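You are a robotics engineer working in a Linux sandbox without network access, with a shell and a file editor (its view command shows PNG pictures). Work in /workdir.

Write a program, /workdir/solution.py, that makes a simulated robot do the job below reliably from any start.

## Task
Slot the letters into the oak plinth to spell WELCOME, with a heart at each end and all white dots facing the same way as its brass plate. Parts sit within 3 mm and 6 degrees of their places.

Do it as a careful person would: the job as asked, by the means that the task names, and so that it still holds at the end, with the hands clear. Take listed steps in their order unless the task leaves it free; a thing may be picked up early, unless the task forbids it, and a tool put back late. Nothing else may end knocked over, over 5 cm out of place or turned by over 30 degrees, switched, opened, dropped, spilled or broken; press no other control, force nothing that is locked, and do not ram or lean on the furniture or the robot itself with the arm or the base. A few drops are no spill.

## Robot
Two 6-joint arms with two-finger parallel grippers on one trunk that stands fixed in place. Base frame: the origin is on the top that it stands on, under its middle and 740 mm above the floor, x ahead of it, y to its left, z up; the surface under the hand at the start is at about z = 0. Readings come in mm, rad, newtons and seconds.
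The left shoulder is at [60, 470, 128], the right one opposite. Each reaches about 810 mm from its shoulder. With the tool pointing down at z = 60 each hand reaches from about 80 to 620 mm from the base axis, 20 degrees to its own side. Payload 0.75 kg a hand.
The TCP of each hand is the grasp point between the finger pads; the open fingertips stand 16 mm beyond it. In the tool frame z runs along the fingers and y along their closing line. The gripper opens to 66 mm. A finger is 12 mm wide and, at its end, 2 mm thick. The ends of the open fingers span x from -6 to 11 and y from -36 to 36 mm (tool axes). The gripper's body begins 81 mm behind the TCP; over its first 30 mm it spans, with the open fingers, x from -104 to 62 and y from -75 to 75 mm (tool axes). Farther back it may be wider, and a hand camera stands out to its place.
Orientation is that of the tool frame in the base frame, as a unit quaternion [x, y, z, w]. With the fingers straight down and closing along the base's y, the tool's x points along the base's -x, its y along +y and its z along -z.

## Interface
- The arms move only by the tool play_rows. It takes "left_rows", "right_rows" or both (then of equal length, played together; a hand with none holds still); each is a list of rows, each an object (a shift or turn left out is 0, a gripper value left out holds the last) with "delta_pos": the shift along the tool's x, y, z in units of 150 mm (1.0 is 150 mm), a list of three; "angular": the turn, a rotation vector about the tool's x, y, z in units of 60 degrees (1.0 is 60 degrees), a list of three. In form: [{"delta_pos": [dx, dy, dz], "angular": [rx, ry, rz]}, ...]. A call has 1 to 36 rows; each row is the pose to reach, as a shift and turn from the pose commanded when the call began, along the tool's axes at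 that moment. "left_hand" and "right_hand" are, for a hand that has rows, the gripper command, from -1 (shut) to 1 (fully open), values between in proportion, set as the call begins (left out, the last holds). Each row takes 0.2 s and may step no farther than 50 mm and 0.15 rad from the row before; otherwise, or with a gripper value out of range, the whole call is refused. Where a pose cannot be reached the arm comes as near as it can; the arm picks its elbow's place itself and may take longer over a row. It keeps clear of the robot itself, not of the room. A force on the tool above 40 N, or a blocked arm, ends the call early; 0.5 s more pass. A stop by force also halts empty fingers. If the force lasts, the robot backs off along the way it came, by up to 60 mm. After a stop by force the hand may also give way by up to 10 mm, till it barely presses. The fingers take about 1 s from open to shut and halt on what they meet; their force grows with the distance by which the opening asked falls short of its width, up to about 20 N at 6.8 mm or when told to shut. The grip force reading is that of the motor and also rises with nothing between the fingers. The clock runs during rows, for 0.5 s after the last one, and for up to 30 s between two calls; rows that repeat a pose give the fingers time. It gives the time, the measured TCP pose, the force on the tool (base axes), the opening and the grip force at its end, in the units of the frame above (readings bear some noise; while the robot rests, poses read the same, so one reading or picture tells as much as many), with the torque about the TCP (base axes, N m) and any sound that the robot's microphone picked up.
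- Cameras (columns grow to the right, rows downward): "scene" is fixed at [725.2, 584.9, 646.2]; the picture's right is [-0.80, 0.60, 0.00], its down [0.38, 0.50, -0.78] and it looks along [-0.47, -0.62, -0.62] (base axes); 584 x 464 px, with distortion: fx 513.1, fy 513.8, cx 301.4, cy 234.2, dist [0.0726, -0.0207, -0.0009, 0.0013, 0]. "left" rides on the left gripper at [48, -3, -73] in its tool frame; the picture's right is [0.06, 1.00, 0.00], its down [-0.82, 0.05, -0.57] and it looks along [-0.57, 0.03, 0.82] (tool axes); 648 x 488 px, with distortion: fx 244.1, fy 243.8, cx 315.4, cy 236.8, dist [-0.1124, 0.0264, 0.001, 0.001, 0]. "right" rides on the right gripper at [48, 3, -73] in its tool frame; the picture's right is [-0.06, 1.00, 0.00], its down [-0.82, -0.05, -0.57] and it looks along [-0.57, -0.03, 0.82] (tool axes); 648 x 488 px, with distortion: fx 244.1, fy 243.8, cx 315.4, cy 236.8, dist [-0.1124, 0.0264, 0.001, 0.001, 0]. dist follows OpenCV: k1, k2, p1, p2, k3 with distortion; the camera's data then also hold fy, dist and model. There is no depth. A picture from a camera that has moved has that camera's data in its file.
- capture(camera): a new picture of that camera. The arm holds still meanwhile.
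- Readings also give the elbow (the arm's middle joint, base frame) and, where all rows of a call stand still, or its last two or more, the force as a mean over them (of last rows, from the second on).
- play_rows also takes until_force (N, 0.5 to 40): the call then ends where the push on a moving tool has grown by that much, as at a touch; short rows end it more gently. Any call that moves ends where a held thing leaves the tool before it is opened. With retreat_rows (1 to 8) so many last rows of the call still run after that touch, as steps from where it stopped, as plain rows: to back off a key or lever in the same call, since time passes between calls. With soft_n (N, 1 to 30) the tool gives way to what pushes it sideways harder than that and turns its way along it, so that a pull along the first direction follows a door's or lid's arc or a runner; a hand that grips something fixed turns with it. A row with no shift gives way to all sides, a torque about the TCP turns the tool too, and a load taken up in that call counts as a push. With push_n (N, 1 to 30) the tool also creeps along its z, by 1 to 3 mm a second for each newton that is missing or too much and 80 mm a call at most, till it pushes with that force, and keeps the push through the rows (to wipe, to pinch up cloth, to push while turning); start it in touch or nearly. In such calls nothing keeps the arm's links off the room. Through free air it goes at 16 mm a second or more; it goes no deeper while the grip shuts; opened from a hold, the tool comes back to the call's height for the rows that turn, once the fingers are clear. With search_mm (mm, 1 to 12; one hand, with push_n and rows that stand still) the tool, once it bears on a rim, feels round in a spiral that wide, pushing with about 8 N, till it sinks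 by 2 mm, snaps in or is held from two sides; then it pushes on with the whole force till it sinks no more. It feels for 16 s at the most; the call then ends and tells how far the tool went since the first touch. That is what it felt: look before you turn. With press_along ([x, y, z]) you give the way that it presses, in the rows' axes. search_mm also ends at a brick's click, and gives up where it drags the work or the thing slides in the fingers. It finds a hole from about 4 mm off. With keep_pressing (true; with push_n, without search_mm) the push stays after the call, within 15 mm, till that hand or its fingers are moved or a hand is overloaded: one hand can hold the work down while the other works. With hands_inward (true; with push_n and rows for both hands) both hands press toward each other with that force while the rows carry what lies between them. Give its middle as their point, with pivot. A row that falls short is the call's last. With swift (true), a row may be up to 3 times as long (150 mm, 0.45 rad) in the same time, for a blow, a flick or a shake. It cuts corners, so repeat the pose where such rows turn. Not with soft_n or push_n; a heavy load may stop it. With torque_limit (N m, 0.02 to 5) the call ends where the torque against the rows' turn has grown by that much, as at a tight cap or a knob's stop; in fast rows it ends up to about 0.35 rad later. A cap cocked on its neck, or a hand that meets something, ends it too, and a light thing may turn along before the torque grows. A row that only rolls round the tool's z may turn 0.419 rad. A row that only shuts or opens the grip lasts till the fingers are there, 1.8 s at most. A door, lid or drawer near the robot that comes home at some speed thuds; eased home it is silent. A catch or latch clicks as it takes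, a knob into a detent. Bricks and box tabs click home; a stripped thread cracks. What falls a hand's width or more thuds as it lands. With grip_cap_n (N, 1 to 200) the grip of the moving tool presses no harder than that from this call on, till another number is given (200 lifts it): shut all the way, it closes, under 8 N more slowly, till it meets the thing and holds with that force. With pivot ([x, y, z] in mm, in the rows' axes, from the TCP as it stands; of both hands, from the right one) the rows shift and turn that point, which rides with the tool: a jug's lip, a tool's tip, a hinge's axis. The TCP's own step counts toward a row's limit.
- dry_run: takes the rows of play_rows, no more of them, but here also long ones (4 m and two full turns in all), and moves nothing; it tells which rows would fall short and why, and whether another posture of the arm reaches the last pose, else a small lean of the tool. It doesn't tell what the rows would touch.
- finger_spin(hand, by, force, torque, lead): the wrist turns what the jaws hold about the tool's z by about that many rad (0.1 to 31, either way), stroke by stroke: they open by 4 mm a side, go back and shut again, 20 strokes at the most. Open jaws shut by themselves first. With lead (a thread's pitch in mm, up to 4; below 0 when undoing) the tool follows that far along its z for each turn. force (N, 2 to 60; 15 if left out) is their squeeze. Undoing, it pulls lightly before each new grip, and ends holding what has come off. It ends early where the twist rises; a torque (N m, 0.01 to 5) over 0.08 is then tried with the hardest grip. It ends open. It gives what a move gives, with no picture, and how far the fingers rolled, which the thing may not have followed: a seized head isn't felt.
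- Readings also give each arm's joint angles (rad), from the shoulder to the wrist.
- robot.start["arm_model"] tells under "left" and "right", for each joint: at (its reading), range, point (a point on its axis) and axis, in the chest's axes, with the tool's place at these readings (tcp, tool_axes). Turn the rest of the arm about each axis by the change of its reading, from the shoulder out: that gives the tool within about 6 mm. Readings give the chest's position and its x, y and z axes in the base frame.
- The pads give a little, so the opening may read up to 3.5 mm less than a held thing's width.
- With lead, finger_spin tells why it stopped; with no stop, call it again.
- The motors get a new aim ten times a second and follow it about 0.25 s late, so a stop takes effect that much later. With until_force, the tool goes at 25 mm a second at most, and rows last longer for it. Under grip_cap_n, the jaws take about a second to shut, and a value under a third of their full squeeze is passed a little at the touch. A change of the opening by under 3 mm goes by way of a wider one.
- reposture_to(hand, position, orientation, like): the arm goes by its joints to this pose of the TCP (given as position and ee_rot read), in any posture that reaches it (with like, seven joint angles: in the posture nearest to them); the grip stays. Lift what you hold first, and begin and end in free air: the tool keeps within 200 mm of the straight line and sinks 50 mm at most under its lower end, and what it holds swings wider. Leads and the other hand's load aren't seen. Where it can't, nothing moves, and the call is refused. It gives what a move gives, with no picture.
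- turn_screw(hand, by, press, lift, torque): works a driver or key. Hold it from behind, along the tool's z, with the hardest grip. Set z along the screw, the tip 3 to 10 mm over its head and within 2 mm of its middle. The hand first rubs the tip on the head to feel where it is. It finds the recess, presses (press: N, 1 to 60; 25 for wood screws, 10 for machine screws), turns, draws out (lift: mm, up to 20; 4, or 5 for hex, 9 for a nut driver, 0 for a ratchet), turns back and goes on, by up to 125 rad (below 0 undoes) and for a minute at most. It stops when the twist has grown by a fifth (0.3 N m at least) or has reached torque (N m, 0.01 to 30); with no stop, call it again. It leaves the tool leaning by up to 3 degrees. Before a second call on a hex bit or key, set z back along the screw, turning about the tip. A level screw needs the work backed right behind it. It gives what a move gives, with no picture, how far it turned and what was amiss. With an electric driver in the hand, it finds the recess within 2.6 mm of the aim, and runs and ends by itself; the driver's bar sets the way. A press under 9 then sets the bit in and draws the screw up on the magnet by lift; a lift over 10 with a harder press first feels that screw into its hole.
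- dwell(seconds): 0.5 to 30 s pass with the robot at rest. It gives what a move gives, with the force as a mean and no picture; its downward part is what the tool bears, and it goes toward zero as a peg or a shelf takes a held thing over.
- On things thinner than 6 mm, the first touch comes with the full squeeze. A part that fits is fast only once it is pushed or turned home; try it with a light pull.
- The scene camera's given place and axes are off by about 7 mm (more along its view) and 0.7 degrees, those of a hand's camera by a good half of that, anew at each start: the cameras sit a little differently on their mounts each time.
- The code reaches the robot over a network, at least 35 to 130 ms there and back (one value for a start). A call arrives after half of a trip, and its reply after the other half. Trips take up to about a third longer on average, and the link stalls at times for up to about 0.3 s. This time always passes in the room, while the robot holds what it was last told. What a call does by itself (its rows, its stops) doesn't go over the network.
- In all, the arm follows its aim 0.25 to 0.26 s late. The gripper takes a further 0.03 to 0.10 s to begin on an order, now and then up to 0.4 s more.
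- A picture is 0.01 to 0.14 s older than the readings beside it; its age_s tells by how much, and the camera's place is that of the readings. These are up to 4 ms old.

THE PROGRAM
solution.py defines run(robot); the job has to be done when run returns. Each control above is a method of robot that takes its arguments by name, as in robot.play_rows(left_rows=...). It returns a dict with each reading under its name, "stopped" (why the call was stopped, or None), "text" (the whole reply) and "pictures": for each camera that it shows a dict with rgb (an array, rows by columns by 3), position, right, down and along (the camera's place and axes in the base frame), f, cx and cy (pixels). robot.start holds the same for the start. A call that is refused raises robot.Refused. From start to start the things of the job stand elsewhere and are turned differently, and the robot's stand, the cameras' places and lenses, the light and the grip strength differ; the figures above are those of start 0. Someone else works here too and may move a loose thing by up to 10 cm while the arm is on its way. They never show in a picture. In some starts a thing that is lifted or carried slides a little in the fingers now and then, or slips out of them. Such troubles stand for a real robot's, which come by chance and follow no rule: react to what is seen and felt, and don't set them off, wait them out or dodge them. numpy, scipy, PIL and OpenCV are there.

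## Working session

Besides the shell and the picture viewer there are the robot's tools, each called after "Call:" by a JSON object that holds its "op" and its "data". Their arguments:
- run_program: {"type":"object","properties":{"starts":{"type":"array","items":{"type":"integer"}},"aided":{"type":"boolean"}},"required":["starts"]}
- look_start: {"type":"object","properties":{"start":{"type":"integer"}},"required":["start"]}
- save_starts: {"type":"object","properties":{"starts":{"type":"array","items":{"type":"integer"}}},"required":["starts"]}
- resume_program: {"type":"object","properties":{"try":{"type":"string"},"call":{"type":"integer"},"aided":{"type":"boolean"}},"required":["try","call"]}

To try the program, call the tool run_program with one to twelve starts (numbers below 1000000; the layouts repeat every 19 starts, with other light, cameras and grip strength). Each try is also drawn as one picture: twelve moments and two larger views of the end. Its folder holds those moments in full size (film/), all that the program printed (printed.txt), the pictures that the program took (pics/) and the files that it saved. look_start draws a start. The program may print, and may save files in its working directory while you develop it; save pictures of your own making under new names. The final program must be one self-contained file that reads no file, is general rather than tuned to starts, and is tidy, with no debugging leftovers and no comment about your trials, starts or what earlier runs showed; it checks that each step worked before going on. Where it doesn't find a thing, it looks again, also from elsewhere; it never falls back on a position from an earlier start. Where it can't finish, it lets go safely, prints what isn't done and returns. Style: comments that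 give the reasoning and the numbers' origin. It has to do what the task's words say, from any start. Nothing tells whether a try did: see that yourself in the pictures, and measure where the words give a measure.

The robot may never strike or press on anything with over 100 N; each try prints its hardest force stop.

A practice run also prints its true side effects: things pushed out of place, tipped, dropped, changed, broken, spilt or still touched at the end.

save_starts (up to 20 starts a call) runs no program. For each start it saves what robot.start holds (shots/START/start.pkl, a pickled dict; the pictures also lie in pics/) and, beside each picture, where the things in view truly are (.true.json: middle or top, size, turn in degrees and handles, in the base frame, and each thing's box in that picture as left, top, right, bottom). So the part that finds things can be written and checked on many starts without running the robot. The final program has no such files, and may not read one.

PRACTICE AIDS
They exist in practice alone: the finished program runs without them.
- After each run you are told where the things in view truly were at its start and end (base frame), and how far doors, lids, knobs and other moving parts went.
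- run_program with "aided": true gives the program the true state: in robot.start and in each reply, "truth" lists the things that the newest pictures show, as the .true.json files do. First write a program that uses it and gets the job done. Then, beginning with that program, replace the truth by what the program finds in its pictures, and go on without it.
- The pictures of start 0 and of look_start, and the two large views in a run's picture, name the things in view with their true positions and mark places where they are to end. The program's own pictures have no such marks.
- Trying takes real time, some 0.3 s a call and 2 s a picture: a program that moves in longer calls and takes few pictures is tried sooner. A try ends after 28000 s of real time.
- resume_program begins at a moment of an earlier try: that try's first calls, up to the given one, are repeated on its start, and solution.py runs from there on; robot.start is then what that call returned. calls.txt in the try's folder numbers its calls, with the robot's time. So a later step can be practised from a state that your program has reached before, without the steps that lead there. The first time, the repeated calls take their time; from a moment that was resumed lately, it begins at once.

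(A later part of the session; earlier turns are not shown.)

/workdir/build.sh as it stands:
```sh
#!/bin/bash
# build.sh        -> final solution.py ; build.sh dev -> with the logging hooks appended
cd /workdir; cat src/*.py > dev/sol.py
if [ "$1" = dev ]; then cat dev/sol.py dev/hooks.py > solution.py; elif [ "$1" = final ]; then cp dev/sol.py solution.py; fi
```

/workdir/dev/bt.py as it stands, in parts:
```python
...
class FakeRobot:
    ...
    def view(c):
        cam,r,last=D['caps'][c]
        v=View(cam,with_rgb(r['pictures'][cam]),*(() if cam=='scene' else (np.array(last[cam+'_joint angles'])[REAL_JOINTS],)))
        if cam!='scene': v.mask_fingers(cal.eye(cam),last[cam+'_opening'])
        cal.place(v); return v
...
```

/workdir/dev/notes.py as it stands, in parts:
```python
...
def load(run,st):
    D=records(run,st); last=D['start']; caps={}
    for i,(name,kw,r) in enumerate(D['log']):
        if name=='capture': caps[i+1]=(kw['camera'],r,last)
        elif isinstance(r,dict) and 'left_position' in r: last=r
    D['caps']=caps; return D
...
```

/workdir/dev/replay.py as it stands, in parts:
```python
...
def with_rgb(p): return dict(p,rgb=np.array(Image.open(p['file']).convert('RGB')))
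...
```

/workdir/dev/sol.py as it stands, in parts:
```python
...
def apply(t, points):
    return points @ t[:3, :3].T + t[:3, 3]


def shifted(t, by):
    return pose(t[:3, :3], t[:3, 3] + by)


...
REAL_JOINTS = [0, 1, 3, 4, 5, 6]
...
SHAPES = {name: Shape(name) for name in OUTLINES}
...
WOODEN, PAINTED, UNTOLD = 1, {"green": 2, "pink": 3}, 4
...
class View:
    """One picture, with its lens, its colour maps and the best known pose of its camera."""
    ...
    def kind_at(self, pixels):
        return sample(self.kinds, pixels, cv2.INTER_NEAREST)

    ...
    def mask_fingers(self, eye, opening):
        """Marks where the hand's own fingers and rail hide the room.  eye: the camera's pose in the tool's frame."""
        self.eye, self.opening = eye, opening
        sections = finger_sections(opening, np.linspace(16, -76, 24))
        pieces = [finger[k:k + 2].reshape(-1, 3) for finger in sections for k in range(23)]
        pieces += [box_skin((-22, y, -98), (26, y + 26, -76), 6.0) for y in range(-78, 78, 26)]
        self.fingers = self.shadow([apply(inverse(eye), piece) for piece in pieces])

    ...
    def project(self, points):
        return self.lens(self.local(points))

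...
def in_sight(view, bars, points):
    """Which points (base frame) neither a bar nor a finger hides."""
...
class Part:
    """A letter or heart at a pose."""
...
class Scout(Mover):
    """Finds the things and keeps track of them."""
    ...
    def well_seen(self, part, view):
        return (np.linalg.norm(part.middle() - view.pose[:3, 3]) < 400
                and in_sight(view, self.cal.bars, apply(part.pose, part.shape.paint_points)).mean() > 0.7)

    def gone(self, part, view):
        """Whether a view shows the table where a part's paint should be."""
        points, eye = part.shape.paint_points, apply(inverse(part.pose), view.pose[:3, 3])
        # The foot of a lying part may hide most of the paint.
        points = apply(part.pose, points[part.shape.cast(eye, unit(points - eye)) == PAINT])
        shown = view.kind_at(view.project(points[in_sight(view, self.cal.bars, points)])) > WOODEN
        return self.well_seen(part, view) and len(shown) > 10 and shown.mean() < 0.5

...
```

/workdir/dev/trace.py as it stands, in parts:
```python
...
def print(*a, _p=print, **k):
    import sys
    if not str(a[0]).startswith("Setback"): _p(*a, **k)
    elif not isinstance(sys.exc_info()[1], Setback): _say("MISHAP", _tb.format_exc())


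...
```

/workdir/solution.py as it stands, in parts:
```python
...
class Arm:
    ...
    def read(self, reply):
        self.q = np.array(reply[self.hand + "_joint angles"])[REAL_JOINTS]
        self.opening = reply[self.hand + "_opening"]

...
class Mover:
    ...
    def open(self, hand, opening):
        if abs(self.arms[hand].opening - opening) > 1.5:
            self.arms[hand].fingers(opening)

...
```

```bash
cd /workdir/dev && cat > gn.py <<'E'
from bt import *
import sol
def old(self, part, view):
    points = apply(part.pose, part.shape.paint_points)
    points = points[in_sight(view, self.cal.bars, points)]
    return self.well_seen(part, view) and np.mean(view.kind_at(view.project(points)) > WOODEN) < 0.5
tot=Counter()
for a in sys.argv[1:]:
    run,st=a.split(':'); st=int(st); D=load(run,st); calls=sorted(D['caps'])
    w=Scout(FakeRobot(D['start']))
    for n in [n for n in D['notes'] if n['kind']=='look']:
        c=max(c for c in calls if c<=n['call']); cam,r,last=D['caps'][c]
        if last[cam+'_opening']<25: continue
        v=View(cam,with_rgb(r['pictures'][cam]),np.array(last[cam+'_joint angles'])[REAL_JOINTS]); v.mask_fingers(n['eye'],last[cam+'_opening']); v.pose=n['pose']
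        for b,p in zip(w.bars,n['bars']): b.pose=p
        w.cal.bars=w.bars
        for a_,b in n['parts']:
            p=Part(SHAPES[a_],b); o,g=bool(old(w,p,v)),bool(w.gone(p,v)); tot['true',o,g]+=1
            if o!=g: print(a,c,a_,'old',o,'new',g)
            p=Part(SHAPES[a_],shifted(b,(35,35,0))); tot['moved',bool(old(w,p,v)),bool(w.gone(p,v))]+=1
print(sorted(tot.items()))
E
python gn.py 030:345 030:347 030:346 030:353 030:356 030:358 029:322 029:326 029:328 029:329 029:332 029:333 2>&1 | tail -30
```

```text
030:347 49 W old True new False
030:347 62 W old True new False
030:347 75 W old True new False
[(('moved', False, False), 4011), (('moved', True, True), 1073), (('true', False, False), 4953), (('true', True, False), 3), (('true', True, True), 128)]
```

```bash
cd /workdir && ./build.sh final && python /tmp/unused.py && python -c "import ast;ast.parse(open('solution.py').read())" && cp solution.py dev/final_v4.py && grep -n "foot of a lying" solution.py; grep -nE "open\(\"|open\('|pickle|truth" solution.py
```

```text
def run 2636
2260:        # The foot of a lying part may hide most of the paint.
```

Call:
{"op": "run_program", "data": {"starts": [380,381,382,383,384,385]}}

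```text
start 380: the program ran to its end; ended at 551 s after 305 calls; force stops 0; side effects: none; picture: runs/031_start380/film.png
truly, at the start (base frame, mm): oak plinth middle [509.0, -91.0, 15.0], turned 80.0 degrees; dotted heart middle [209.0, -197.0, 31.0], turned 31.0 degrees; dotted double-you letter middle [225.0, 197.0, 40.0], turned -56.0 degrees; dotted ee letter middle [231.0, -345.0, 40.0], turned 146.0 degrees; dotted ell letter middle [306.0, 171.0, 40.0], turned -160.0 degrees; dotted cee letter middle [299.0, -166.0, 40.0], turned 160.0 degrees; dotted oh letter middle [239.0, -53.0, 40.0], turned -132.0 degrees; dotted em letter middle [516.0, -433.0, 40.0], turned 71.0 degrees; dotted ee letter middle [460.0, 292.0, 40.0], turned 36.0 degrees; dotted heart middle [264.0, 91.0, 31.0], turned -152.0 degrees; dotted tee letter middle [385.0, -215.0, 46.0], turned 90.0 degrees; letter holder middle [385.0, 135.0, 10.0], turned 90.0 degrees; letter holder middle [385.0, -295.0, 10.0], turned 90.0 degrees
truly, at the end (base frame, mm): oak plinth middle [509.0, -91.0, 15.0], turned 80.0 degrees; dotted heart middle [469.0, -316.0, 47.0], turned 80.0 degrees; dotted double-you letter middle [479.0, -259.0, 56.0], turned 80.0 degrees; dotted ee letter middle [490.0, -203.0, 56.0], turned 80.0 degrees; dotted ell letter middle [500.0, -147.0, 56.0], turned 80.0 degrees; dotted cee letter middle [509.0, -92.0, 56.0], turned 80.0 degrees; dotted oh letter middle [519.0, -35.0, 56.0], turned 79.0 degrees; dotted em letter middle [529.0, 21.0, 56.0], turned 80.0 degrees; dotted ee letter middle [539.0, 78.0, 56.0], turned 79.0 degrees; dotted heart middle [549.0, 134.0, 47.0], turned 79.0 degrees; letter holder middle [385.0, -295.0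, 10.0], turned 90.0 degrees; dotted tee letter middle [385.0, -215.0, 46.0], turned 90.0 degrees
Done: all nine parts are seated.

start 381: the program ran to its end; ended at 621 s after 311 calls; force stops 0; side effects: none; picture: runs/031_start381/film.png
truly, at the start (base frame, mm): oak plinth middle [414.0, -113.0, 15.0], turned 92.0 degrees; dotted heart middle [333.0, -378.0, 31.0], turned 87.0 degrees; dotted double-you letter middle [378.0, 213.0, 40.0], turned -104.0 degrees; dotted ee letter middle [382.0, -427.0, 40.0], turned 59.0 degrees; dotted ell letter middle [218.0, -34.0, 40.0], turned -79.0 degrees; dotted cee letter middle [224.0, -169.0, 40.0], turned 53.0 degrees; dotted oh letter middle [220.0, -101.0, 40.0], turned 105.0 degrees; dotted em letter middle [361.0, -519.0, 40.0], turned -30.0 degrees; dotted ee letter middle [200.0, 189.0, 40.0], turned 122.0 degrees; dotted heart middle [285.0, 5.0, 37.0], turned 90.0 degrees; dotted tee letter middle [285.0, -265.0, 46.0], turned 90.0 degrees; letter holder middle [285.0, 85.0, 10.0], turned 90.0 degrees; letter holder middle [285.0, -345.0, 10.0], turned 90.0 degrees
truly, at the end (base frame, mm): oak plinth middle [414.0, -113.0, 15.0], turned 92.0 degrees; dotted heart middle [424.0, -340.0, 47.0], turned 92.0 degrees; dotted double-you letter middle [422.0, -284.0, 56.0], turned 92.0 degrees; dotted ee letter middle [418.0, -227.0, 56.0], turned 92.0 degrees; dotted ell letter middle [417.0, -170.0, 56.0], turned 92.0 degrees; dotted cee letter middle [414.0, -113.0, 56.0], turned 93.0 degrees; dotted oh letter middle [412.0, -55.0, 56.0], turned 92.0 degrees; dotted em letter middle [410.0, 1.0, 56.0], turned 93.0 degrees; dotted ee letter middle [407.0, 58.0, 56.0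], turned 92.0 degrees; dotted heart middle [404.0, 114.0, 47.0], turned 92.0 degrees; letter holder middle [285.0, -345.0, 10.0], turned 90.0 degrees; dotted tee letter middle [285.0, -265.0, 46.0], turned 90.0 degrees
Setback: the C has slid in the fingers.
Done: all nine parts are seated.

start 382: the program ran to its end; ended at 590 s after 311 calls; force stops 0; side effects: none; picture: runs/031_start382/film.png
truly, at the start (base frame, mm): oak plinth middle [506.0, -70.0, 15.0], turned -96.0 degrees; dotted heart middle [244.0, -197.0, 31.0], turned 138.0 degrees; dotted double-you letter middle [218.0, 272.0, 40.0], turned -165.0 degrees; dotted ee letter middle [241.0, -350.0, 40.0], turned 173.0 degrees; dotted ell letter middle [240.0, 204.0, 40.0], turned 166.0 degrees; dotted cee letter middle [290.0, -89.0, 40.0], turned 25.0 degrees; dotted oh letter middle [395.0, -14.0, 46.0], turned 97.0 degrees; dotted em letter middle [469.0, -422.0, 40.0], turned -126.0 degrees; dotted ee letter middle [303.0, 406.0, 40.0], turned -56.0 degrees; dotted heart middle [231.0, 44.0, 31.0], turned 136.0 degrees; dotted tee letter middle [335.0, -215.0, 46.0], turned 90.0 degrees; letter holder middle [376.0, 145.0, 10.0], turned 97.0 degrees; letter holder middle [335.0, -295.0, 10.0], turned 90.0 degrees
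truly, at the end (base frame, mm): oak plinth middle [506.0, -70.0, 15.0], turned -96.0 degrees; dotted heart middle [480.0, -297.0, 47.0], turned -97.0 degrees; dotted double-you letter middle [525.0, 100.0, 56.0], turned -96.0 degrees; dotted ee letter middle [487.0, -239.0, 56.0], turned -96.0 degrees; dotted ell letter middle [512.0, -14.0, 56.0], turned -97.0 degrees; dotted cee letter middle [505.0, -70.0, 56.0], turned -97.0 degrees; dotted oh letter middle [499.0, -127.0, 56.0], turned -96.0 degrees; dotted em letter middle [493.0, -183.0, 56.0], turned -96.0 degrees; dotted ee letter middle [519.0, 43.0, 56.0], turned -97.0 degrees; dotted heart middle [531.0, 156.0, 47.0], turned -96.0 degrees; letter holder middle [335.0, -295.0, 10.0], turned 90.0 degrees; dotted tee letter middle [335.0, -215.0, 46.0], turned 90.0 degrees
Setback: the C has slid in the fingers.
Setback: the C has slid in the fingers.
Setback: the heart has slid in the fingers.
Done: all nine parts are seated.

start 383: the program ran to its end; ended at 745 s after 485 calls; force stops 0; side effects: none; picture: runs/031_start383/film.png
truly, at the start (base frame, mm): oak plinth middle [437.0, -123.0, 15.0], turned 97.0 degrees; dotted heart middle [117.0, -193.0, 31.0], turned -161.0 degrees; dotted double-you letter middle [401.0, 197.0, 40.0], turned -75.0 degrees; dotted ee letter middle [374.0, -435.0, 9.0], turned 63.0 degrees; dotted ell letter middle [82.0, 58.0, 40.0], turned 76.0 degrees; dotted cee letter middle [285.0, -185.0, 46.0], turned 90.0 degrees; dotted oh letter middle [192.0, -57.0, 23.0], turned 175.0 degrees; dotted em letter middle [175.0, -328.0, 40.0], turned -157.0 degrees; dotted ee letter middle [215.0, 262.0, 9.0], turned -115.0 degrees; dotted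 heart middle [126.0, -96.0, 31.0], turned 43.0 degrees; dotted tee letter middle [285.0, -265.0, 46.0], turned 90.0 degrees; letter holder middle [295.0, 96.0, 10.0], turned 87.0 degrees; letter holder middle [285.0, -345.0, 10.0], turned 90.0 degrees
truly, at the end (base frame, mm): oak plinth middle [437.0, -123.0, 15.0], turned 97.0 degrees; dotted heart middle [465.0, -349.0, 47.0], turned 98.0 degrees; dotted double-you letter middle [458.0, -293.0, 56.0], turned 97.0 degrees; dotted ee letter middle [452.0, -236.0, 56.0], turned 97.0 degrees; dotted ell letter middle [444.0, -180.0, 56.0], turned 98.0 degrees; dotted cee letter middle [437.0, -124.0, 56.0], turned 97.0 degrees; dotted oh letter middle [431.0, -66.0, 56.0], turned 98.0 degrees; dotted em letter middle [423.0, -10.0, 56.0], turned 97.0 degrees; dotted ee letter middle [416.0, 46.0, 56.0], turned 97.0 degrees; dotted heart middle [410.0, 102.0, 47.0], turned 97.0 degrees; letter holder middle [285.0, -345.0, 10.0], turned 90.0 degrees; dotted tee letter middle [285.0, -265.0, 46.0], turned 90.0 degrees
Done: all nine parts are seated.

start 384: the program ran to its end; ended at 720 s after 437 calls; force stops 0; side effects: none; picture: runs/031_start384/film.png
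truly, at the start (base frame, mm): oak plinth middle [448.0, -32.0, 15.0], turned 88.0 degrees; dotted heart middle [201.0, -185.0, 31.0], turned 135.0 degrees; dotted double-you letter middle [203.0, 251.0, 40.0], turned 104.0 degrees; dotted ee letter middle [222.0, -354.0, 40.0], turned 36.0 degrees; dotted ell letter middle [191.0, 115.0, 40.0], turned -127.0 degrees; dotted cee letter middle [188.0, -121.0, 40.0], turned 113.0 degrees; dotted oh letter middle [192.0, 33.0, 23.0], turned -14.0 degrees; dotted em letter middle [155.0, -286.0, 40.0], turned 81.0 degrees; dotted ee letter middle [475.0, 304.0, 40.0], turned -142.0 degrees; dotted heart middle [362.0, 79.0, 31.0], turned 39.0 degrees; dotted tee letter middle [285.0, -165.0, 46.0], turned 90.0 degrees; letter holder middle [285.0, 185.0, 10.0], turned 90.0 degrees; letter holder middle [285.0, -245.0, 10.0], turned 90.0 degrees
truly, at the end (base frame, mm): oak plinth middle [448.0, -32.0, 15.0], turned 88.0 degrees; dotted heart middle [439.0, -260.0, 47.0], turned 88.0 degrees; dotted double-you letter middle [442.0, -202.0, 56.0], turned 88.0 degrees; dotted ee letter middle [444.0, -146.0, 56.0], turned 87.0 degrees; dotted ell letter middle [446.0, -89.0, 56.0], turned 88.0 degrees; dotted cee letter middle [448.0, -32.0, 56.0], turned 87.0 degrees; dotted oh letter middle [451.0, 25.0, 56.0], turned 88.0 degrees; dotted em letter middle [453.0, 82.0, 56.0], turned 88.0 degrees; dotted ee letter middle [454.0, 140.0, 56.0], turned 88.0 degrees; dotted heart middle [458.0, 196.0, 47.0], turned 88.0 degrees; letter holder middle [285.0, -245.0, 10.0], turned 90.0 degrees; dotted tee letter middle [285.0, -165.0, 46.0], turned 90.0 degrees; letter holder middle [285.0, 185.0, 10.0], turned 90.0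 degrees
Setback: stopped in row 10 (right hand): the held thing left the tool; the commanded pose is now the measured one.
Setback: the O has slipped out.
Setback: the O doesn't look as expected.
Done: all nine parts are seated.

start 385: the program ran to its end; ended at 696 s after 363 calls; force stops 0; side effects: none; picture: runs/031_start385/film.png
truly, at the start (base frame, mm): oak plinth middle [558.0, -175.0, 15.0], turned 109.0 degrees; dotted heart middle [272.0, -347.0, 31.0], turned -13.0 degrees; dotted double-you letter middle [493.0, 254.0, 25.0], turned 177.0 degrees; dotted ee letter middle [312.0, -497.0, 22.0], turned -131.0 degrees; dotted ell letter middle [305.0, 129.0, 9.0], turned -106.0 degrees; dotted cee letter middle [316.0, -270.0, 40.0], turned -145.0 degrees; dotted oh letter middle [333.0, -44.0, 40.0], turned 113.0 degrees; dotted em letter middle [236.0, -508.0, 40.0], turned -173.0 degrees; dotted ee letter middle [248.0, 199.0, 40.0], turned 131.0 degrees; dotted heart middle [395.0, 9.0, 37.0], turned 91.0 degrees; dotted tee letter middle [393.0, -277.0, 46.0], turned 90.0 degrees; letter holder middle [394.0, 89.0, 10.0], turned 91.0 degrees; letter holder middle [393.0, -357.0, 10.0], turned 90.0 degrees
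truly, at the end (base frame, mm): oak plinth middle [558.0, -175.0, 15.0], turned 109.0 degrees; dotted heart middle [630.0, -391.0, 47.0], turned 108.0 degrees; dotted double-you letter middle [612.0, -336.0, 56.0], turned 108.0 degrees; dotted ee letter middle [594.0, -282.0, 56.0], turned 109.0 degrees; dotted ell letter middle [575.0, -228.0, 56.0], turned 109.0 degrees; dotted cee letter middle [558.0, -174.0, 56.0], turned 109.0 degrees; dotted oh letter middle [539.0, -121.0, 56.0], turned 109.0 degrees; dotted em letter middle [521.0, -66.0, 56.0], turned 109.0 degrees; dotted ee letter middle [504.0, -12.0, 56.0], turned 108.0 degrees; dotted heart middle [485.0, 42.0, 47.0], turned 108.0 degrees; letter holder middle [393.0, -357.0, 10.0], turned 90.0 degrees; dotted tee letter middle [393.0, -277.0, 46.0], turned 90.0 degrees
Setback: the C has slid in the fingers.
Setback: the W has slid in the fingers.
Setback: the W has slid in the fingers.
Done: all nine parts are seated.
```

View /workdir/runs/031_start384/film.png

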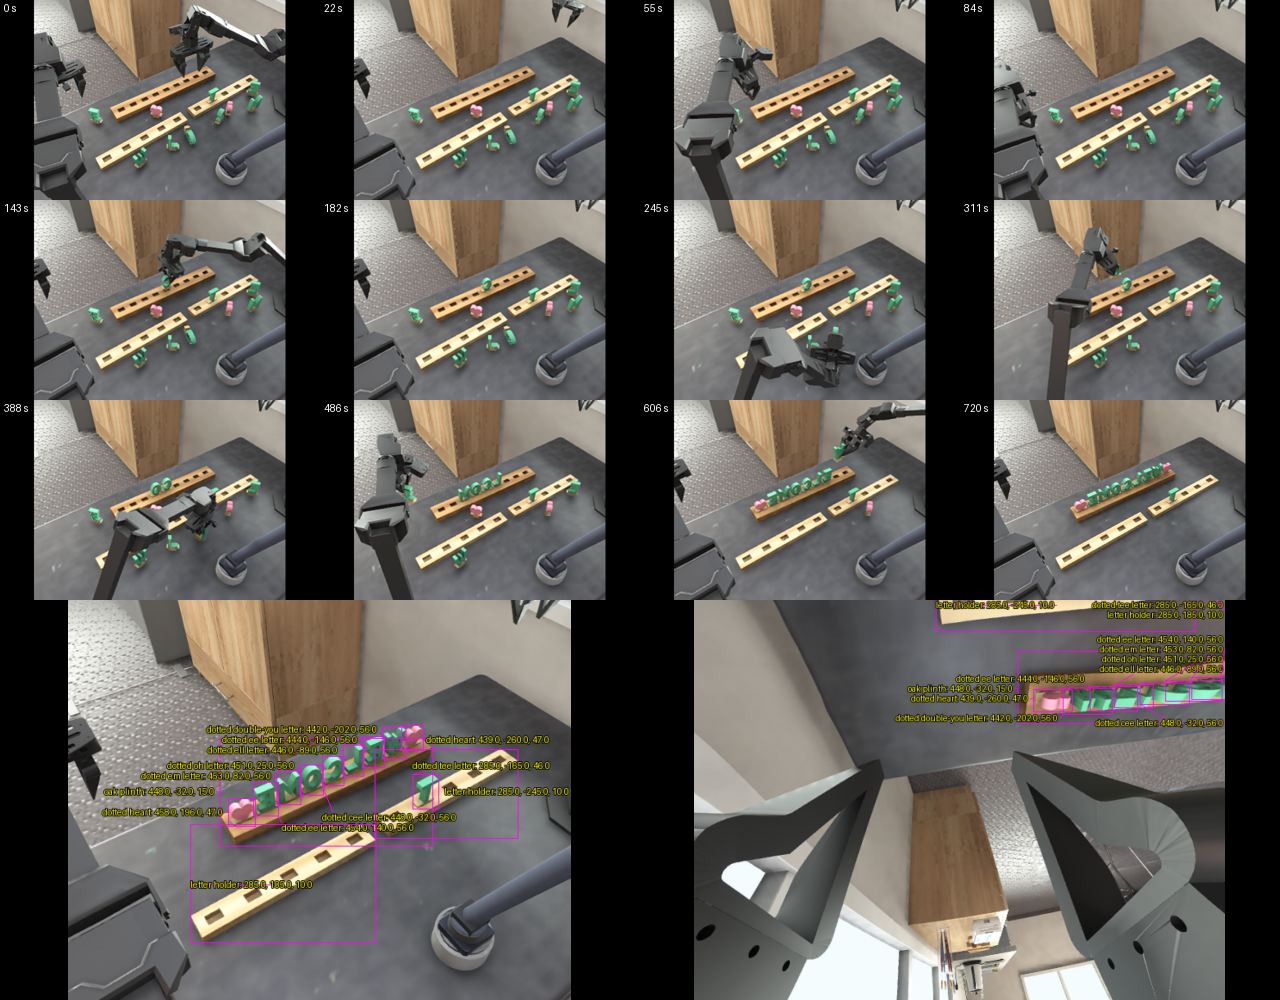

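Call:
{"op": "run_program", "data": {"starts": [386,387,388,389,390,391]}}

```text
start 386: the program ran to its end; ended at 654 s after 337 calls; force stops 0; side effects: none; picture: runs/032_start386/film.png
truly, at the start (base frame, mm): oak plinth middle [511.0, -149.0, 15.0], turned 92.0 degrees; dotted heart middle [278.0, -281.0, 31.0], turned 66.0 degrees; dotted double-you letter middle [518.0, 220.0, 40.0], turned -6.0 degrees; dotted ee letter middle [229.0, -322.0, 40.0], turned -81.0 degrees; dotted ell letter middle [151.0, 28.0, 40.0], turned -94.0 degrees; dotted cee letter middle [301.0, -202.0, 40.0], turned -142.0 degrees; dotted oh letter middle [334.0, -27.0, 40.0], turned 91.0 degrees; dotted em letter middle [234.0, -528.0, 40.0], turned -73.0 degrees; dotted ee letter middle [285.0, 243.0, 9.0], turned 58.0 degrees; dotted heart middle [265.0, -75.0, 31.0], turned 144.0 degrees; dotted tee letter middle [385.0, -265.0, 46.0], turned 90.0 degrees; letter holder middle [385.0, 85.0, 10.0], turned 90.0 degrees; letter holder middle [385.0, -345.0, 10.0], turned 90.0 degrees
truly, at the end (base frame, mm): oak plinth middle [511.0, -149.0, 15.0], turned 92.0 degrees; dotted heart middle [520.0, -377.0, 47.0], turned 92.0 degrees; dotted double-you letter middle [517.0, -321.0, 56.0], turned 92.0 degrees; dotted ee letter middle [516.0, -263.0, 56.0], turned 92.0 degrees; dotted ell letter middle [513.0, -207.0, 56.0], turned 92.0 degrees; dotted cee letter middle [511.0, -150.0, 56.0], turned 92.0 degrees; dotted oh letter middle [508.0, -92.0, 56.0], turned 93.0 degrees; dotted em letter middle [507.0, -35.0, 56.0], turned 92.0 degrees; dotted ee letter middle [503.0, 22.0, 56.0], turned 92.0 degrees; dotted heart middle [502.0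, 79.0, 47.0], turned 92.0 degrees; letter holder middle [385.0, -345.0, 10.0], turned 90.0 degrees; dotted tee letter middle [385.0, -265.0, 46.0], turned 90.0 degrees
Setback: the E doesn't look as expected.
Done: all nine parts are seated.

start 387: the program ran to its end; ended at 614 s after 363 calls; force stops 0; side effects: none; picture: runs/032_start387/film.png
truly, at the start (base frame, mm): oak plinth middle [533.0, -131.0, 15.0], turned 86.0 degrees; dotted heart middle [282.0, -251.0, 31.0], turned 23.0 degrees; dotted double-you letter middle [489.0, 198.0, 40.0], turned -55.0 degrees; dotted ee letter middle [260.0, -400.0, 40.0], turned 6.0 degrees; dotted ell letter middle [287.0, 55.0, 22.0], turned -144.0 degrees; dotted cee letter middle [245.0, -78.0, 40.0], turned 87.0 degrees; dotted oh letter middle [304.0, 22.0, 40.0], turned 116.0 degrees; dotted em letter middle [208.0, -448.0, 40.0], turned -151.0 degrees; dotted ee letter middle [441.0, 356.0, 40.0], turned 133.0 degrees; dotted heart middle [449.0, 42.0, 31.0], turned 92.0 degrees; dotted tee letter middle [385.0, -265.0, 46.0], turned 90.0 degrees; letter holder middle [385.0, 85.0, 10.0], turned 90.0 degrees; letter holder middle [385.0, -345.0, 10.0], turned 90.0 degrees
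truly, at the end (base frame, mm): oak plinth middle [532.0, -131.0, 15.0], turned 86.0 degrees; dotted heart middle [517.0, -359.0, 47.0], turned 86.0 degrees; dotted double-you letter middle [521.0, -302.0, 56.0], turned 87.0 degrees; dotted ee letter middle [525.0, -245.0, 56.0], turned 87.0 degrees; dotted ell letter middle [528.0, -188.0, 56.0], turned 86.0 degrees; dotted cee letter middle [533.0, -131.0, 56.0], turned 87.0 degrees; dotted oh letter middle [536.0, -74.0, 56.0], turned 87.0 degrees; dotted em letter middle [539.0, -18.0, 56.0], turned 86.0 degrees; dotted ee letter middle [543.0, 40.0, 56.0], turned 86.0 degrees; dotted heart middle [547.0, 96.0, 47.0], turned 86.0 degrees; letter holder middle [385.0, -345.0, 10.0], turned 90.0 degrees; dotted tee letter middle [385.0, -265.0, 46.0], turned 90.0 degrees
Done: all nine parts are seated.

start 388: the program ran to its end; ended at 683 s after 440 calls; force stops 0; side effects: none; picture: runs/032_start388/film.png
truly, at the start (base frame, mm): oak plinth middle [339.0, -82.0, 15.0], turned 89.0 degrees; dotted heart middle [101.0, -247.0, 31.0], turned -101.0 degrees; dotted double-you letter middle [210.0, 257.0, 40.0], turned 88.0 degrees; dotted ee letter middle [99.0, -350.0, 40.0], turned 94.0 degrees; dotted ell letter middle [146.0, 107.0, 40.0], turned 150.0 degrees; dotted cee letter middle [167.0, -106.0, 40.0], turned -15.0 degrees; dotted oh letter middle [99.0, -65.0, 40.0], turned -18.0 degrees; dotted em letter middle [154.0, -344.0, 40.0], turned 160.0 degrees; dotted ee letter middle [462.0, 264.0, 40.0], turned -150.0 degrees; dotted heart middle [241.0, 61.0, 37.0], turned 88.0 degrees; letter holder middle [235.0, -295.0, 10.0], turned 90.0 degrees; dotted tee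 letter middle [235.0, -215.0, 46.0], turned 90.0 degrees; letter holder middle [244.0, 141.0, 10.0], turned 88.0 degrees
truly, at the end (base frame, mm): oak plinth middle [339.0, -82.0, 15.0], turned 89.0 degrees; dotted heart middle [337.0, -310.0, 47.0], turned 90.0 degrees; dotted double-you letter middle [337.0, -253.0, 56.0], turned 90.0 degrees; dotted ee letter middle [338.0, -196.0, 56.0], turned 90.0 degrees; dotted ell letter middle [339.0, -139.0, 56.0], turned 89.0 degrees; dotted cee letter middle [339.0, -82.0, 56.0], turned 89.0 degrees; dotted oh letter middle [339.0, -25.0, 56.0], turned 89.0 degrees; dotted em letter middle [340.0, 32.0, 56.0], turned 89.0 degrees; dotted ee letter middle [341.0, 89.0, 56.0], turned 89.0 degrees; dotted heart middle [341.0, 145.0, 47.0], turned 89.0 degrees; letter holder middle [235.0, -295.0, 10.0], turned 90.0 degrees; dotted tee letter middle [235.0, -215.0, 46.0], turned 90.0 degrees
Setback: the C has slid in the fingers.
Setback: the E doesn't look as expected.
Done: all nine parts are seated.

start 389: the program ran to its end; ended at 562 s after 278 calls; force stops 0; side effects: none; picture: runs/032_start389/film.png
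truly, at the start (base frame, mm): oak plinth middle [531.0, -141.0, 15.0], turned 105.0 degrees; dotted heart middle [261.0, -267.0, 37.0], turned 84.0 degrees; dotted double-you letter middle [567.0, 200.0, 40.0], turned 153.0 degrees; dotted ee letter middle [376.0, -284.0, 40.0], turned 61.0 degrees; dotted ell letter middle [239.0, -18.0, 40.0], turned 40.0 degrees; dotted cee letter middle [392.0, -211.0, 40.0], turned 106.0 degrees; dotted oh letter middle [319.0, -8.0, 40.0], turned 48.0 degrees; dotted em letter middle [522.0, -503.0, 40.0], turned 150.0 degrees; dotted ee letter middle [467.0, 192.0, 40.0], turned -106.0 degrees; dotted heart middle [385.0, 5.0, 37.0], turned 90.0 degrees; dotted tee letter middle [269.0, -188.0, 46.0], turned 84.0 degrees; letter holder middle [385.0, 85.0, 10.0], turned 90.0 degrees; letter holder middle [261.0, -267.0, 10.0], turned 84.0 degrees
truly, at the end (base frame, mm): oak plinth middle [531.0, -141.0, 15.0], turned 105.0 degrees; dotted heart middle [592.0, -362.0, 47.0], turned 106.0 degrees; dotted double-you letter middle [577.0, -305.0, 56.0], turned 105.0 degrees; dotted ee letter middle [561.0, -251.0, 56.0], turned 105.0 degrees; dotted ell letter middle [547.0, -196.0, 56.0], turned 105.0 degrees; dotted cee letter middle [531.0, -141.0, 56.0], turned 105.0 degrees; dotted oh letter middle [516.0, -87.0, 56.0], turned 106.0 degrees; dotted em letter middle [501.0, -31.0, 56.0], turned 105.0 degrees; dotted ee letter middle [487.0, 23.0, 56.0], turned 105.0 degrees; dotted heart middle [471.0, 78.0, 47.0], turned 105.0 degrees; letter holder middle [261.0, -267.0, 10.0], turned 84.0 degrees; dotted tee letter middle [268.0, -188.0, 46.0], turned 84.0 degrees
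Done: all nine parts are seated.

start 390: the program ran to its end; ended at 725 s after 366 calls; force stops 0; side effects: none; picture: runs/032_start390/film.png
truly, at the start (base frame, mm): oak plinth middle [529.0, -134.0, 15.0], turned 85.0 degrees; dotted heart middle [269.0, -211.0, 31.0], turned -92.0 degrees; dotted double-you letter middle [544.0, 233.0, 40.0], turned 5.0 degrees; dotted ee letter middle [225.0, -327.0, 40.0], turned 145.0 degrees; dotted ell letter middle [450.0, 145.0, 9.0], turned -35.0 degrees; dotted cee letter middle [329.0, -224.0, 40.0], turned 79.0 degrees; dotted oh letter middle [274.0, -65.0, 40.0], turned -15.0 degrees; dotted em letter middle [268.0, -439.0, 40.0], turned 105.0 degrees; dotted ee letter middle [259.0, 271.0, 40.0], turned 148.0 degrees; dotted heart middle [333.0, -33.0, 24.0], turned -99.0 degrees; letter holder middle [379.0, 65.0, 10.0], turned 88.0 degrees; dotted tee letter middle [385.0, -265.0, 46.0], turned 90.0 degrees; letter holder middle [385.0, -345.0, 10.0], turned 90.0 degrees
truly, at the end (base frame, mm): oak plinth middle [529.0, -134.0, 15.0], turned 85.0 degrees; dotted heart middle [509.0, -360.0, 47.0], turned 85.0 degrees; dotted double-you letter middle [514.0, -303.0, 56.0], turned 85.0 degrees; dotted ee letter middle [519.0, -247.0, 56.0], turned 85.0 degrees; dotted ell letter middle [524.0, -190.0, 56.0], turned 85.0 degrees; dotted cee letter middle [529.0, -134.0, 56.0], turned 86.0 degrees; dotted oh letter middle [534.0, -76.0, 56.0], turned 85.0 degrees; dotted em letter middle [539.0, -19.0, 56.0], turned 85.0 degrees; dotted ee letter middle [544.0, 37.0, 56.0], turned 85.0 degrees; dotted heart middle [549.0, 93.0, 47.0], turned 85.0 degrees; letter holder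 middle [385.0, -345.0, 10.0], turned 90.0 degrees; dotted tee letter middle [385.0, -265.0, 46.0], turned 90.0 degrees
Setback: the L doesn't look as expected.
Done: all nine parts are seated.

start 391: the program ran to its end; ended at 689 s after 417 calls; force stops 0; side effects: none; picture: runs/032_start391/film.png
truly, at the start (base frame, mm): oak plinth middle [491.0, -92.0, 15.0], turned 80.0 degrees; dotted heart middle [240.0, -306.0, 24.0], turned -163.0 degrees; dotted double-you letter middle [214.0, 112.0, 40.0], turned -68.0 degrees; dotted ee letter middle [547.0, -401.0, 40.0], turned 4.0 degrees; dotted ell letter middle [351.0, 155.0, 46.0], turned 90.0 degrees; dotted cee letter middle [246.0, -257.0, 9.0], turned 99.0 degrees; dotted oh letter middle [263.0, -101.0, 40.0], turned 67.0 degrees; dotted em letter middle [215.0, -453.0, 40.0], turned -74.0 degrees; dotted ee letter middle [163.0, 136.0, 40.0], turned 69.0 degrees; dotted heart middle [270.0, 16.0, 31.0], turned 157.0 degrees; dotted tee letter middle [335.0, -215.0, 46.0], turned 90.0 degrees; letter holder middle [351.0, 155.0, 10.0], turned 90.0 degrees; letter holder middle [335.0, -295.0, 10.0], turned 90.0 degrees
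truly, at the end (base frame, mm): oak plinth middle [491.0, -93.0, 15.0], turned 80.0 degrees; dotted heart middle [453.0, -317.0, 47.0], turned 80.0 degrees; dotted double-you letter middle [462.0, -262.0, 56.0], turned 81.0 degrees; dotted ee letter middle [472.0, -204.0, 56.0], turned 80.0 degrees; dotted ell letter middle [481.0, -148.0, 56.0], turned 80.0 degrees; dotted cee letter middle [491.0, -92.0, 56.0], turned 80.0 degrees; dotted oh letter middle [500.0, -36.0, 56.0], turned 80.0 degrees; dotted em letter middle [510.0, 20.0, 56.0], turned 80.0 degrees; dotted ee letter middle [519.0, 76.0, 56.0], turned 81.0 degrees; dotted heart middle [529.0, 132.0, 47.0], turned 80.0 degrees; letter holder middle [335.0, -295.0, 10.0], turned 90.0 degrees; dotted tee letter middle [335.0, -215.0, 46.0], turned 90.0 degrees; letter holder middle [351.0, 155.0, 10.0], turned 90.0 degrees
Setback: the M has slid in the fingers.
Setback: the E has slid in the fingers.
Done: all nine parts are seated.
```

Call:
{"op": "run_program", "data": {"starts": [392,393,394,395]}}

```text
start 392: the program ran to its end; ended at 614 s after 329 calls; force stops 0; side effects: none; picture: runs/033_start392/film.png
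truly, at the start (base frame, mm): oak plinth middle [479.0, -99.0, 15.0], turned 82.0 degrees; dotted heart middle [175.0, -201.0, 31.0], turned 115.0 degrees; dotted double-you letter middle [507.0, 238.0, 40.0], turned -123.0 degrees; dotted ee letter middle [268.0, -308.0, 40.0], turned -23.0 degrees; dotted ell letter middle [229.0, 178.0, 40.0], turned -53.0 degrees; dotted cee letter middle [261.0, -242.0, 40.0], turned -50.0 degrees; dotted oh letter middle [222.0, -72.0, 40.0], turned 168.0 degrees; dotted em letter middle [227.0, -491.0, 40.0], turned -149.0 degrees; dotted ee letter middle [377.0, 375.0, 40.0], turned 86.0 degrees; dotted heart middle [219.0, 81.0, 31.0], turned 3.0 degrees; dotted tee letter middle [335.0, -215.0, 46.0], turned 90.0 degrees; letter holder middle [335.0, 135.0, 10.0], turned 90.0 degrees; letter holder middle [335.0, -295.0, 10.0], turned 90.0 degrees
truly, at the end (base frame, mm): oak plinth middle [479.0, -99.0, 15.0], turned 82.0 degrees; dotted heart middle [447.0, -325.0, 47.0], turned 82.0 degrees; dotted double-you letter middle [455.0, -267.0, 56.0], turned 82.0 degrees; dotted ee letter middle [463.0, -212.0, 56.0], turned 82.0 degrees; dotted ell letter middle [471.0, -155.0, 56.0], turned 82.0 degrees; dotted cee letter middle [479.0, -99.0, 56.0], turned 81.0 degrees; dotted oh letter middle [487.0, -42.0, 56.0], turned 82.0 degrees; dotted em letter middle [495.0, 15.0, 56.0], turned 81.0 degrees; dotted ee letter middle [504.0, 70.0, 56.0], turned 82.0 degrees; dotted heart middle [512.0, 127.0, 47.0], turned 82.0 degrees; letter holder middle [335.0, -295.0, 10.0], turned 90.0 degrees; dotted tee letter middle [335.0, -215.0, 46.0], turned 90.0 degrees
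Setback: the heart has slid in the fingers.
Done: all nine parts are seated.

start 393: the program ran to its end; ended at 493 s after 255 calls; force stops 0; side effects: none; picture: runs/033_start393/film.png
truly, at the start (base frame, mm): oak plinth middle [477.0, -83.0, 15.0], turned 92.0 degrees; dotted heart middle [189.0, -229.0, 31.0], turned 133.0 degrees; dotted double-you letter middle [344.0, 195.0, 46.0], turned 91.0 degrees; dotted ee letter middle [228.0, -307.0, 40.0], turned -112.0 degrees; dotted ell letter middle [239.0, 77.0, 40.0], turned 62.0 degrees; dotted cee letter middle [241.0, -123.0, 40.0], turned 152.0 degrees; dotted oh letter middle [348.0, -45.0, 46.0], turned 91.0 degrees; dotted em letter middle [403.0, -390.0, 40.0], turned 12.0 degrees; dotted ee letter middle [227.0, 316.0, 40.0], turned 134.0 degrees; dotted heart middle [213.0, 1.0, 31.0], turned -37.0 degrees; dotted tee letter middle [335.0, -215.0, 46.0], turned 90.0 degrees; letter holder middle [345.0, 115.0, 10.0], turned 91.0 degrees; letter holder middle [335.0, -295.0, 10.0], turned 90.0 degrees
truly, at the end (base frame, mm): oak plinth middle [477.0, -83.0, 15.0], turned 92.0 degrees; dotted heart middle [487.0, -311.0, 47.0], turned 92.0 degrees; dotted double-you letter middle [484.0, -254.0, 56.0], turned 93.0 degrees; dotted ee letter middle [482.0, -197.0, 56.0], turned 92.0 degrees; dotted ell letter middle [479.0, -141.0, 56.0], turned 92.0 degrees; dotted cee letter middle [477.0, -83.0, 56.0], turned 92.0 degrees; dotted oh letter middle [476.0, -26.0, 56.0], turned 92.0 degrees; dotted em letter middle [473.0, 30.0, 56.0], turned 92.0 degrees; dotted ee letter middle [471.0, 87.0, 56.0], turned 93.0 degrees; dotted heart middle [468.0, 145.0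, 47.0], turned 93.0 degrees; letter holder middle [335.0, -295.0, 10.0], turned 90.0 degrees; dotted tee letter middle [335.0, -215.0, 46.0], turned 90.0 degrees
Setback: the heart has slid in the fingers.
Done: all nine parts are seated.

start 394: the program ran to its end; ended at 918 s after 889 calls; force stops 0; side effects: none; picture: runs/033_start394/film.png
truly, at the start (base frame, mm): oak plinth middle [396.0, -33.0, 15.0], turned 91.0 degrees; dotted heart middle [327.0, -268.0, 9.0], turned 86.0 degrees; dotted double-you letter middle [54.0, 216.0, 40.0], turned 95.0 degrees; dotted ee letter middle [181.0, -233.0, 40.0], turned 102.0 degrees; dotted ell letter middle [189.0, 164.0, 40.0], turned 165.0 degrees; dotted cee letter middle [169.0, -123.0, 40.0], turned 63.0 degrees; dotted oh letter middle [126.0, 13.0, 40.0], turned 124.0 degrees; dotted em letter middle [391.0, -411.0, 24.0], turned -4.0 degrees; dotted ee letter middle [302.0, 337.0, 40.0], turned -79.0 degrees; dotted heart middle [298.0, 124.0, 37.0], turned 99.0 degrees; dotted tee letter middle [260.0, -208.0, 46.0], turned 96.0 degrees; letter holder middle [285.0, 203.0, 10.0], turned 99.0 degrees; letter holder middle [269.0, -288.0, 10.0], turned 96.0 degrees
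truly, at the end (base frame, mm): oak plinth middle [396.0, -33.0, 15.0], turned 91.0 degrees; dotted heart middle [399.0, -261.0, 47.0], turned 91.0 degrees; dotted double-you letter middle [398.0, -204.0, 56.0], turned 90.0 degrees; dotted ee letter middle [398.0, -147.0, 56.0], turned 91.0 degrees; dotted ell letter middle [397.0, -90.0, 56.0], turned 91.0 degrees; dotted cee letter middle [396.0, -34.0, 56.0], turned 91.0 degrees; dotted oh letter middle [396.0, 24.0, 56.0], turned 91.0 degrees; dotted em letter middle [395.0, 81.0, 56.0], turned 91.0 degrees; dotted ee letter middle [394.0, 138.0, 56.0], turned 91.0 degrees; dotted heart middle [394.0, 194.0, 47.0], turned 91.0 degrees; letter holder middle [269.0, -288.0, 10.0], turned 96.0 degrees; dotted tee letter middle [260.0, -208.0, 46.0], turned 96.0 degrees; letter holder middle [285.0, 203.0, 10.0], turned 99.0 degrees
Setback: the L doesn't go down.
Setback: the L doesn't go down.
Setback: the heart doesn't look as expected.
Setback: the heart doesn't look as expected.
Setback: the heart doesn't look as expected.
Done: all nine parts are seated.

start 395: the program ran to its end; ended at 593 s after 348 calls; force stops 0; side effects: none; picture: runs/033_start395/film.png
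truly, at the start (base frame, mm): oak plinth middle [500.0, -77.0, 15.0], turned 83.0 degrees; dotted heart middle [284.0, -328.0, 31.0], turned 59.0 degrees; dotted double-you letter middle [335.0, 215.0, 46.0], turned 90.0 degrees; dotted ee letter middle [398.0, -378.0, 40.0], turned -14.0 degrees; dotted ell letter middle [208.0, 182.0, 40.0], turned -39.0 degrees; dotted cee letter middle [255.0, -123.0, 40.0], turned -106.0 degrees; dotted oh letter middle [258.0, 26.0, 40.0], turned -52.0 degrees; dotted em letter middle [465.0, -466.0, 40.0], turned -4.0 degrees; dotted ee letter middle [438.0, 240.0, 40.0], turned 14.0 degrees; dotted heart middle [335.0, 55.0, 37.0], turned 90.0 degrees; dotted tee letter middle [335.0, -215.0, 46.0], turned 90.0 degrees; letter holder middle [335.0, 135.0, 10.0], turned 90.0 degrees; letter holder middle [335.0, -295.0, 10.0], turned 90.0 degrees
truly, at the end (base frame, mm): oak plinth middle [500.0, -77.0, 15.0], turned 83.0 degrees; dotted heart middle [472.0, -303.0, 47.0], turned 83.0 degrees; dotted double-you letter middle [479.0, -246.0, 56.0], turned 83.0 degrees; dotted ee letter middle [486.0, -190.0, 56.0], turned 83.0 degrees; dotted ell letter middle [492.0, -134.0, 56.0], turned 83.0 degrees; dotted cee letter middle [499.0, -78.0, 56.0], turned 83.0 degrees; dotted oh letter middle [507.0, -21.0, 56.0], turned 83.0 degrees; dotted em letter middle [514.0, 36.0, 56.0], turned 83.0 degrees; dotted ee letter middle [521.0, 92.0, 56.0], turned 83.0 degrees; dotted heart middle [527.0, 149.0, 47.0], turned 83.0 degrees; letter holder middle [335.0, -295.0, 10.0], turned 90.0 degrees; dotted tee letter middle [335.0, -215.0, 46.0], turned 90.0 degrees
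Setback: something is in the hand's way.
Done: all nine parts are seated.
```

Call:
{"op": "run_program", "data": {"starts": [396,397,398]}}

```text
start 396: the program ran to its end; ended at 592 s after 298 calls; force stops 0; side effects: none; picture: runs/034_start396/film.png
truly, at the start (base frame, mm): oak plinth middle [376.0, -121.0, 15.0], turned 94.0 degrees; dotted heart middle [128.0, -231.0, 31.0], turned -129.0 degrees; dotted double-you letter middle [262.0, 204.0, 46.0], turned 90.0 degrees; dotted ee letter middle [142.0, -377.0, 49.0], turned -165.0 degrees; dotted ell letter middle [168.0, -57.0, 40.0], turned -66.0 degrees; dotted cee letter middle [263.0, -146.0, 46.0], turned 89.0 degrees; dotted oh letter middle [262.0, -36.0, 46.0], turned 90.0 degrees; dotted em letter middle [375.0, -460.0, 40.0], turned -34.0 degrees; dotted ee letter middle [127.0, 300.0, 40.0], turned 101.0 degrees; dotted heart middle [262.0, 44.0, 37.0], turned 90.0 degrees; dotted tee letter middle [261.0, -226.0, 46.0], turned 89.0 degrees; letter holder middle [262.0, 124.0, 10.0], turned 90.0 degrees; letter holder middle [260.0, -306.0, 10.0], turned 89.0 degrees
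truly, at the end (base frame, mm): oak plinth middle [376.0, -121.0, 15.0], turned 94.0 degrees; dotted heart middle [393.0, -349.0, 47.0], turned 94.0 degrees; dotted double-you letter middle [389.0, -292.0, 56.0], turned 94.0 degrees; dotted ee letter middle [385.0, -234.0, 56.0], turned 94.0 degrees; dotted ell letter middle [380.0, -177.0, 56.0], turned 94.0 degrees; dotted cee letter middle [375.0, -122.0, 56.0], turned 94.0 degrees; dotted oh letter middle [371.0, -64.0, 56.0], turned 94.0 degrees; dotted em letter middle [368.0, -7.0, 56.0], turned 94.0 degrees; dotted ee letter middle [363.0, 49.0, 56.0], turned 94.0 degrees; dotted heart middle [359.0, 106.0, 47.0], turned 93.0 degrees; letter holder middle [260.0, -306.0, 10.0], turned 89.0 degrees; dotted tee letter middle [261.0, -226.0, 46.0], turned 89.0 degrees
Setback: the C has slid in the fingers.
Setback: the E has slid in the fingers.
Setback: the heart has slid in the fingers.
Done: all nine parts are seated.

start 397: the program ran to its end; ended at 765 s after 735 calls; force stops 0; side effects: none; picture: runs/034_start397/film.png
truly, at the start (base frame, mm): oak plinth middle [416.0, -73.0, 15.0], turned 91.0 degrees; dotted heart middle [285.0, -295.0, 37.0], turned 90.0 degrees; dotted double-you letter middle [170.0, 102.0, 40.0], turned -21.0 degrees; dotted ee letter middle [85.0, -350.0, 40.0], turned 170.0 degrees; dotted ell letter middle [104.0, 44.0, 40.0], turned 148.0 degrees; dotted cee letter middle [340.0, -134.0, 40.0], turned 101.0 degrees; dotted oh letter middle [233.0, -88.0, 40.0], turned -85.0 degrees; dotted em letter middle [329.0, -543.0, 40.0], turned -128.0 degrees; dotted ee letter middle [360.0, 266.0, 40.0], turned -145.0 degrees; dotted heart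 middle [335.0, 70.0, 31.0], turned 69.0 degrees; letter holder middle [285.0, 135.0, 10.0], turned 90.0 degrees; dotted tee letter middle [285.0, -215.0, 46.0], turned 90.0 degrees; letter holder middle [285.0, -295.0, 10.0], turned 90.0 degrees
truly, at the end (base frame, mm): oak plinth middle [416.0, -73.0, 15.0], turned 91.0 degrees; dotted heart middle [422.0, -301.0, 47.0], turned 92.0 degrees; dotted double-you letter middle [421.0, -244.0, 56.0], turned 92.0 degrees; dotted ee letter middle [420.0, -187.0, 56.0], turned 91.0 degrees; dotted ell letter middle [418.0, -131.0, 56.0], turned 91.0 degrees; dotted cee letter middle [417.0, -73.0, 56.0], turned 92.0 degrees; dotted oh letter middle [415.0, -17.0, 56.0], turned 92.0 degrees; dotted em letter middle [413.0, 41.0, 56.0], turned 91.0 degrees; dotted ee letter middle [412.0, 97.0, 56.0], turned 91.0 degrees; dotted heart middle [410.0, 154.0, 47.0], turned 91.0 degrees; letter holder middle [285.0, -295.0, 10.0], turned 90.0 degrees; dotted tee letter middle [285.0, -215.0, 46.0], turned 90.0 degrees
Setback: the E doesn't look as expected.
Done: all nine parts are seated.

start 398: the program ran to its end; ended at 567 s after 293 calls; force stops 0; side effects: none; picture: runs/034_start398/film.png
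truly, at the start (base frame, mm): oak plinth middle [533.0, -104.0, 15.0], turned -96.0 degrees; dotted heart middle [385.0, -345.0, 37.0], turned 90.0 degrees; dotted double-you letter middle [340.0, 168.0, 40.0], turned 160.0 degrees; dotted ee letter middle [239.0, -273.0, 40.0], turned 68.0 degrees; dotted ell letter middle [179.0, -79.0, 40.0], turned -21.0 degrees; dotted cee letter middle [385.0, -185.0, 46.0], turned 90.0 degrees; dotted oh letter middle [271.0, -103.0, 40.0], turned 82.0 degrees; dotted em letter middle [536.0, -435.0, 40.0], turned 91.0 degrees; dotted ee letter middle [256.0, 223.0, 40.0], turned 43.0 degrees; dotted heart middle [413.0, 25.0, 37.0], turned 87.0 degrees; dotted tee letter middle [385.0, -265.0, 46.0], turned 90.0 degrees; letter holder middle [385.0, -345.0, 10.0], turned 90.0 degrees; letter holder middle [417.0, 105.0, 10.0], turned 87.0 degrees
truly, at the end (base frame, mm): oak plinth middle [534.0, -104.0, 15.0], turned -96.0 degrees; dotted heart middle [511.0, -331.0, 47.0], turned -96.0 degrees; dotted double-you letter middle [551.0, 66.0, 56.0], turned -96.0 degrees; dotted ee letter middle [517.0, -274.0, 56.0], turned -96.0 degrees; dotted ell letter middle [539.0, -48.0, 56.0], turned -96.0 degrees; dotted cee letter middle [534.0, -104.0, 56.0], turned -96.0 degrees; dotted oh letter middle [529.0, -161.0, 56.0], turned -95.0 degrees; dotted em letter middle [523.0, -218.0, 56.0], turned -95.0 degrees; dotted ee letter middle [545.0, 10.0, 56.0], turned -95.0 degrees; dotted heart middle [556.0, 123.0, 47.0], turned -96.0 degrees; letter holder middle [385.0, -345.0, 10.0], turned 90.0 degrees; dotted tee letter middle [385.0, -265.0, 46.0], turned 90.0 degrees
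Done: all nine parts are seated.
```

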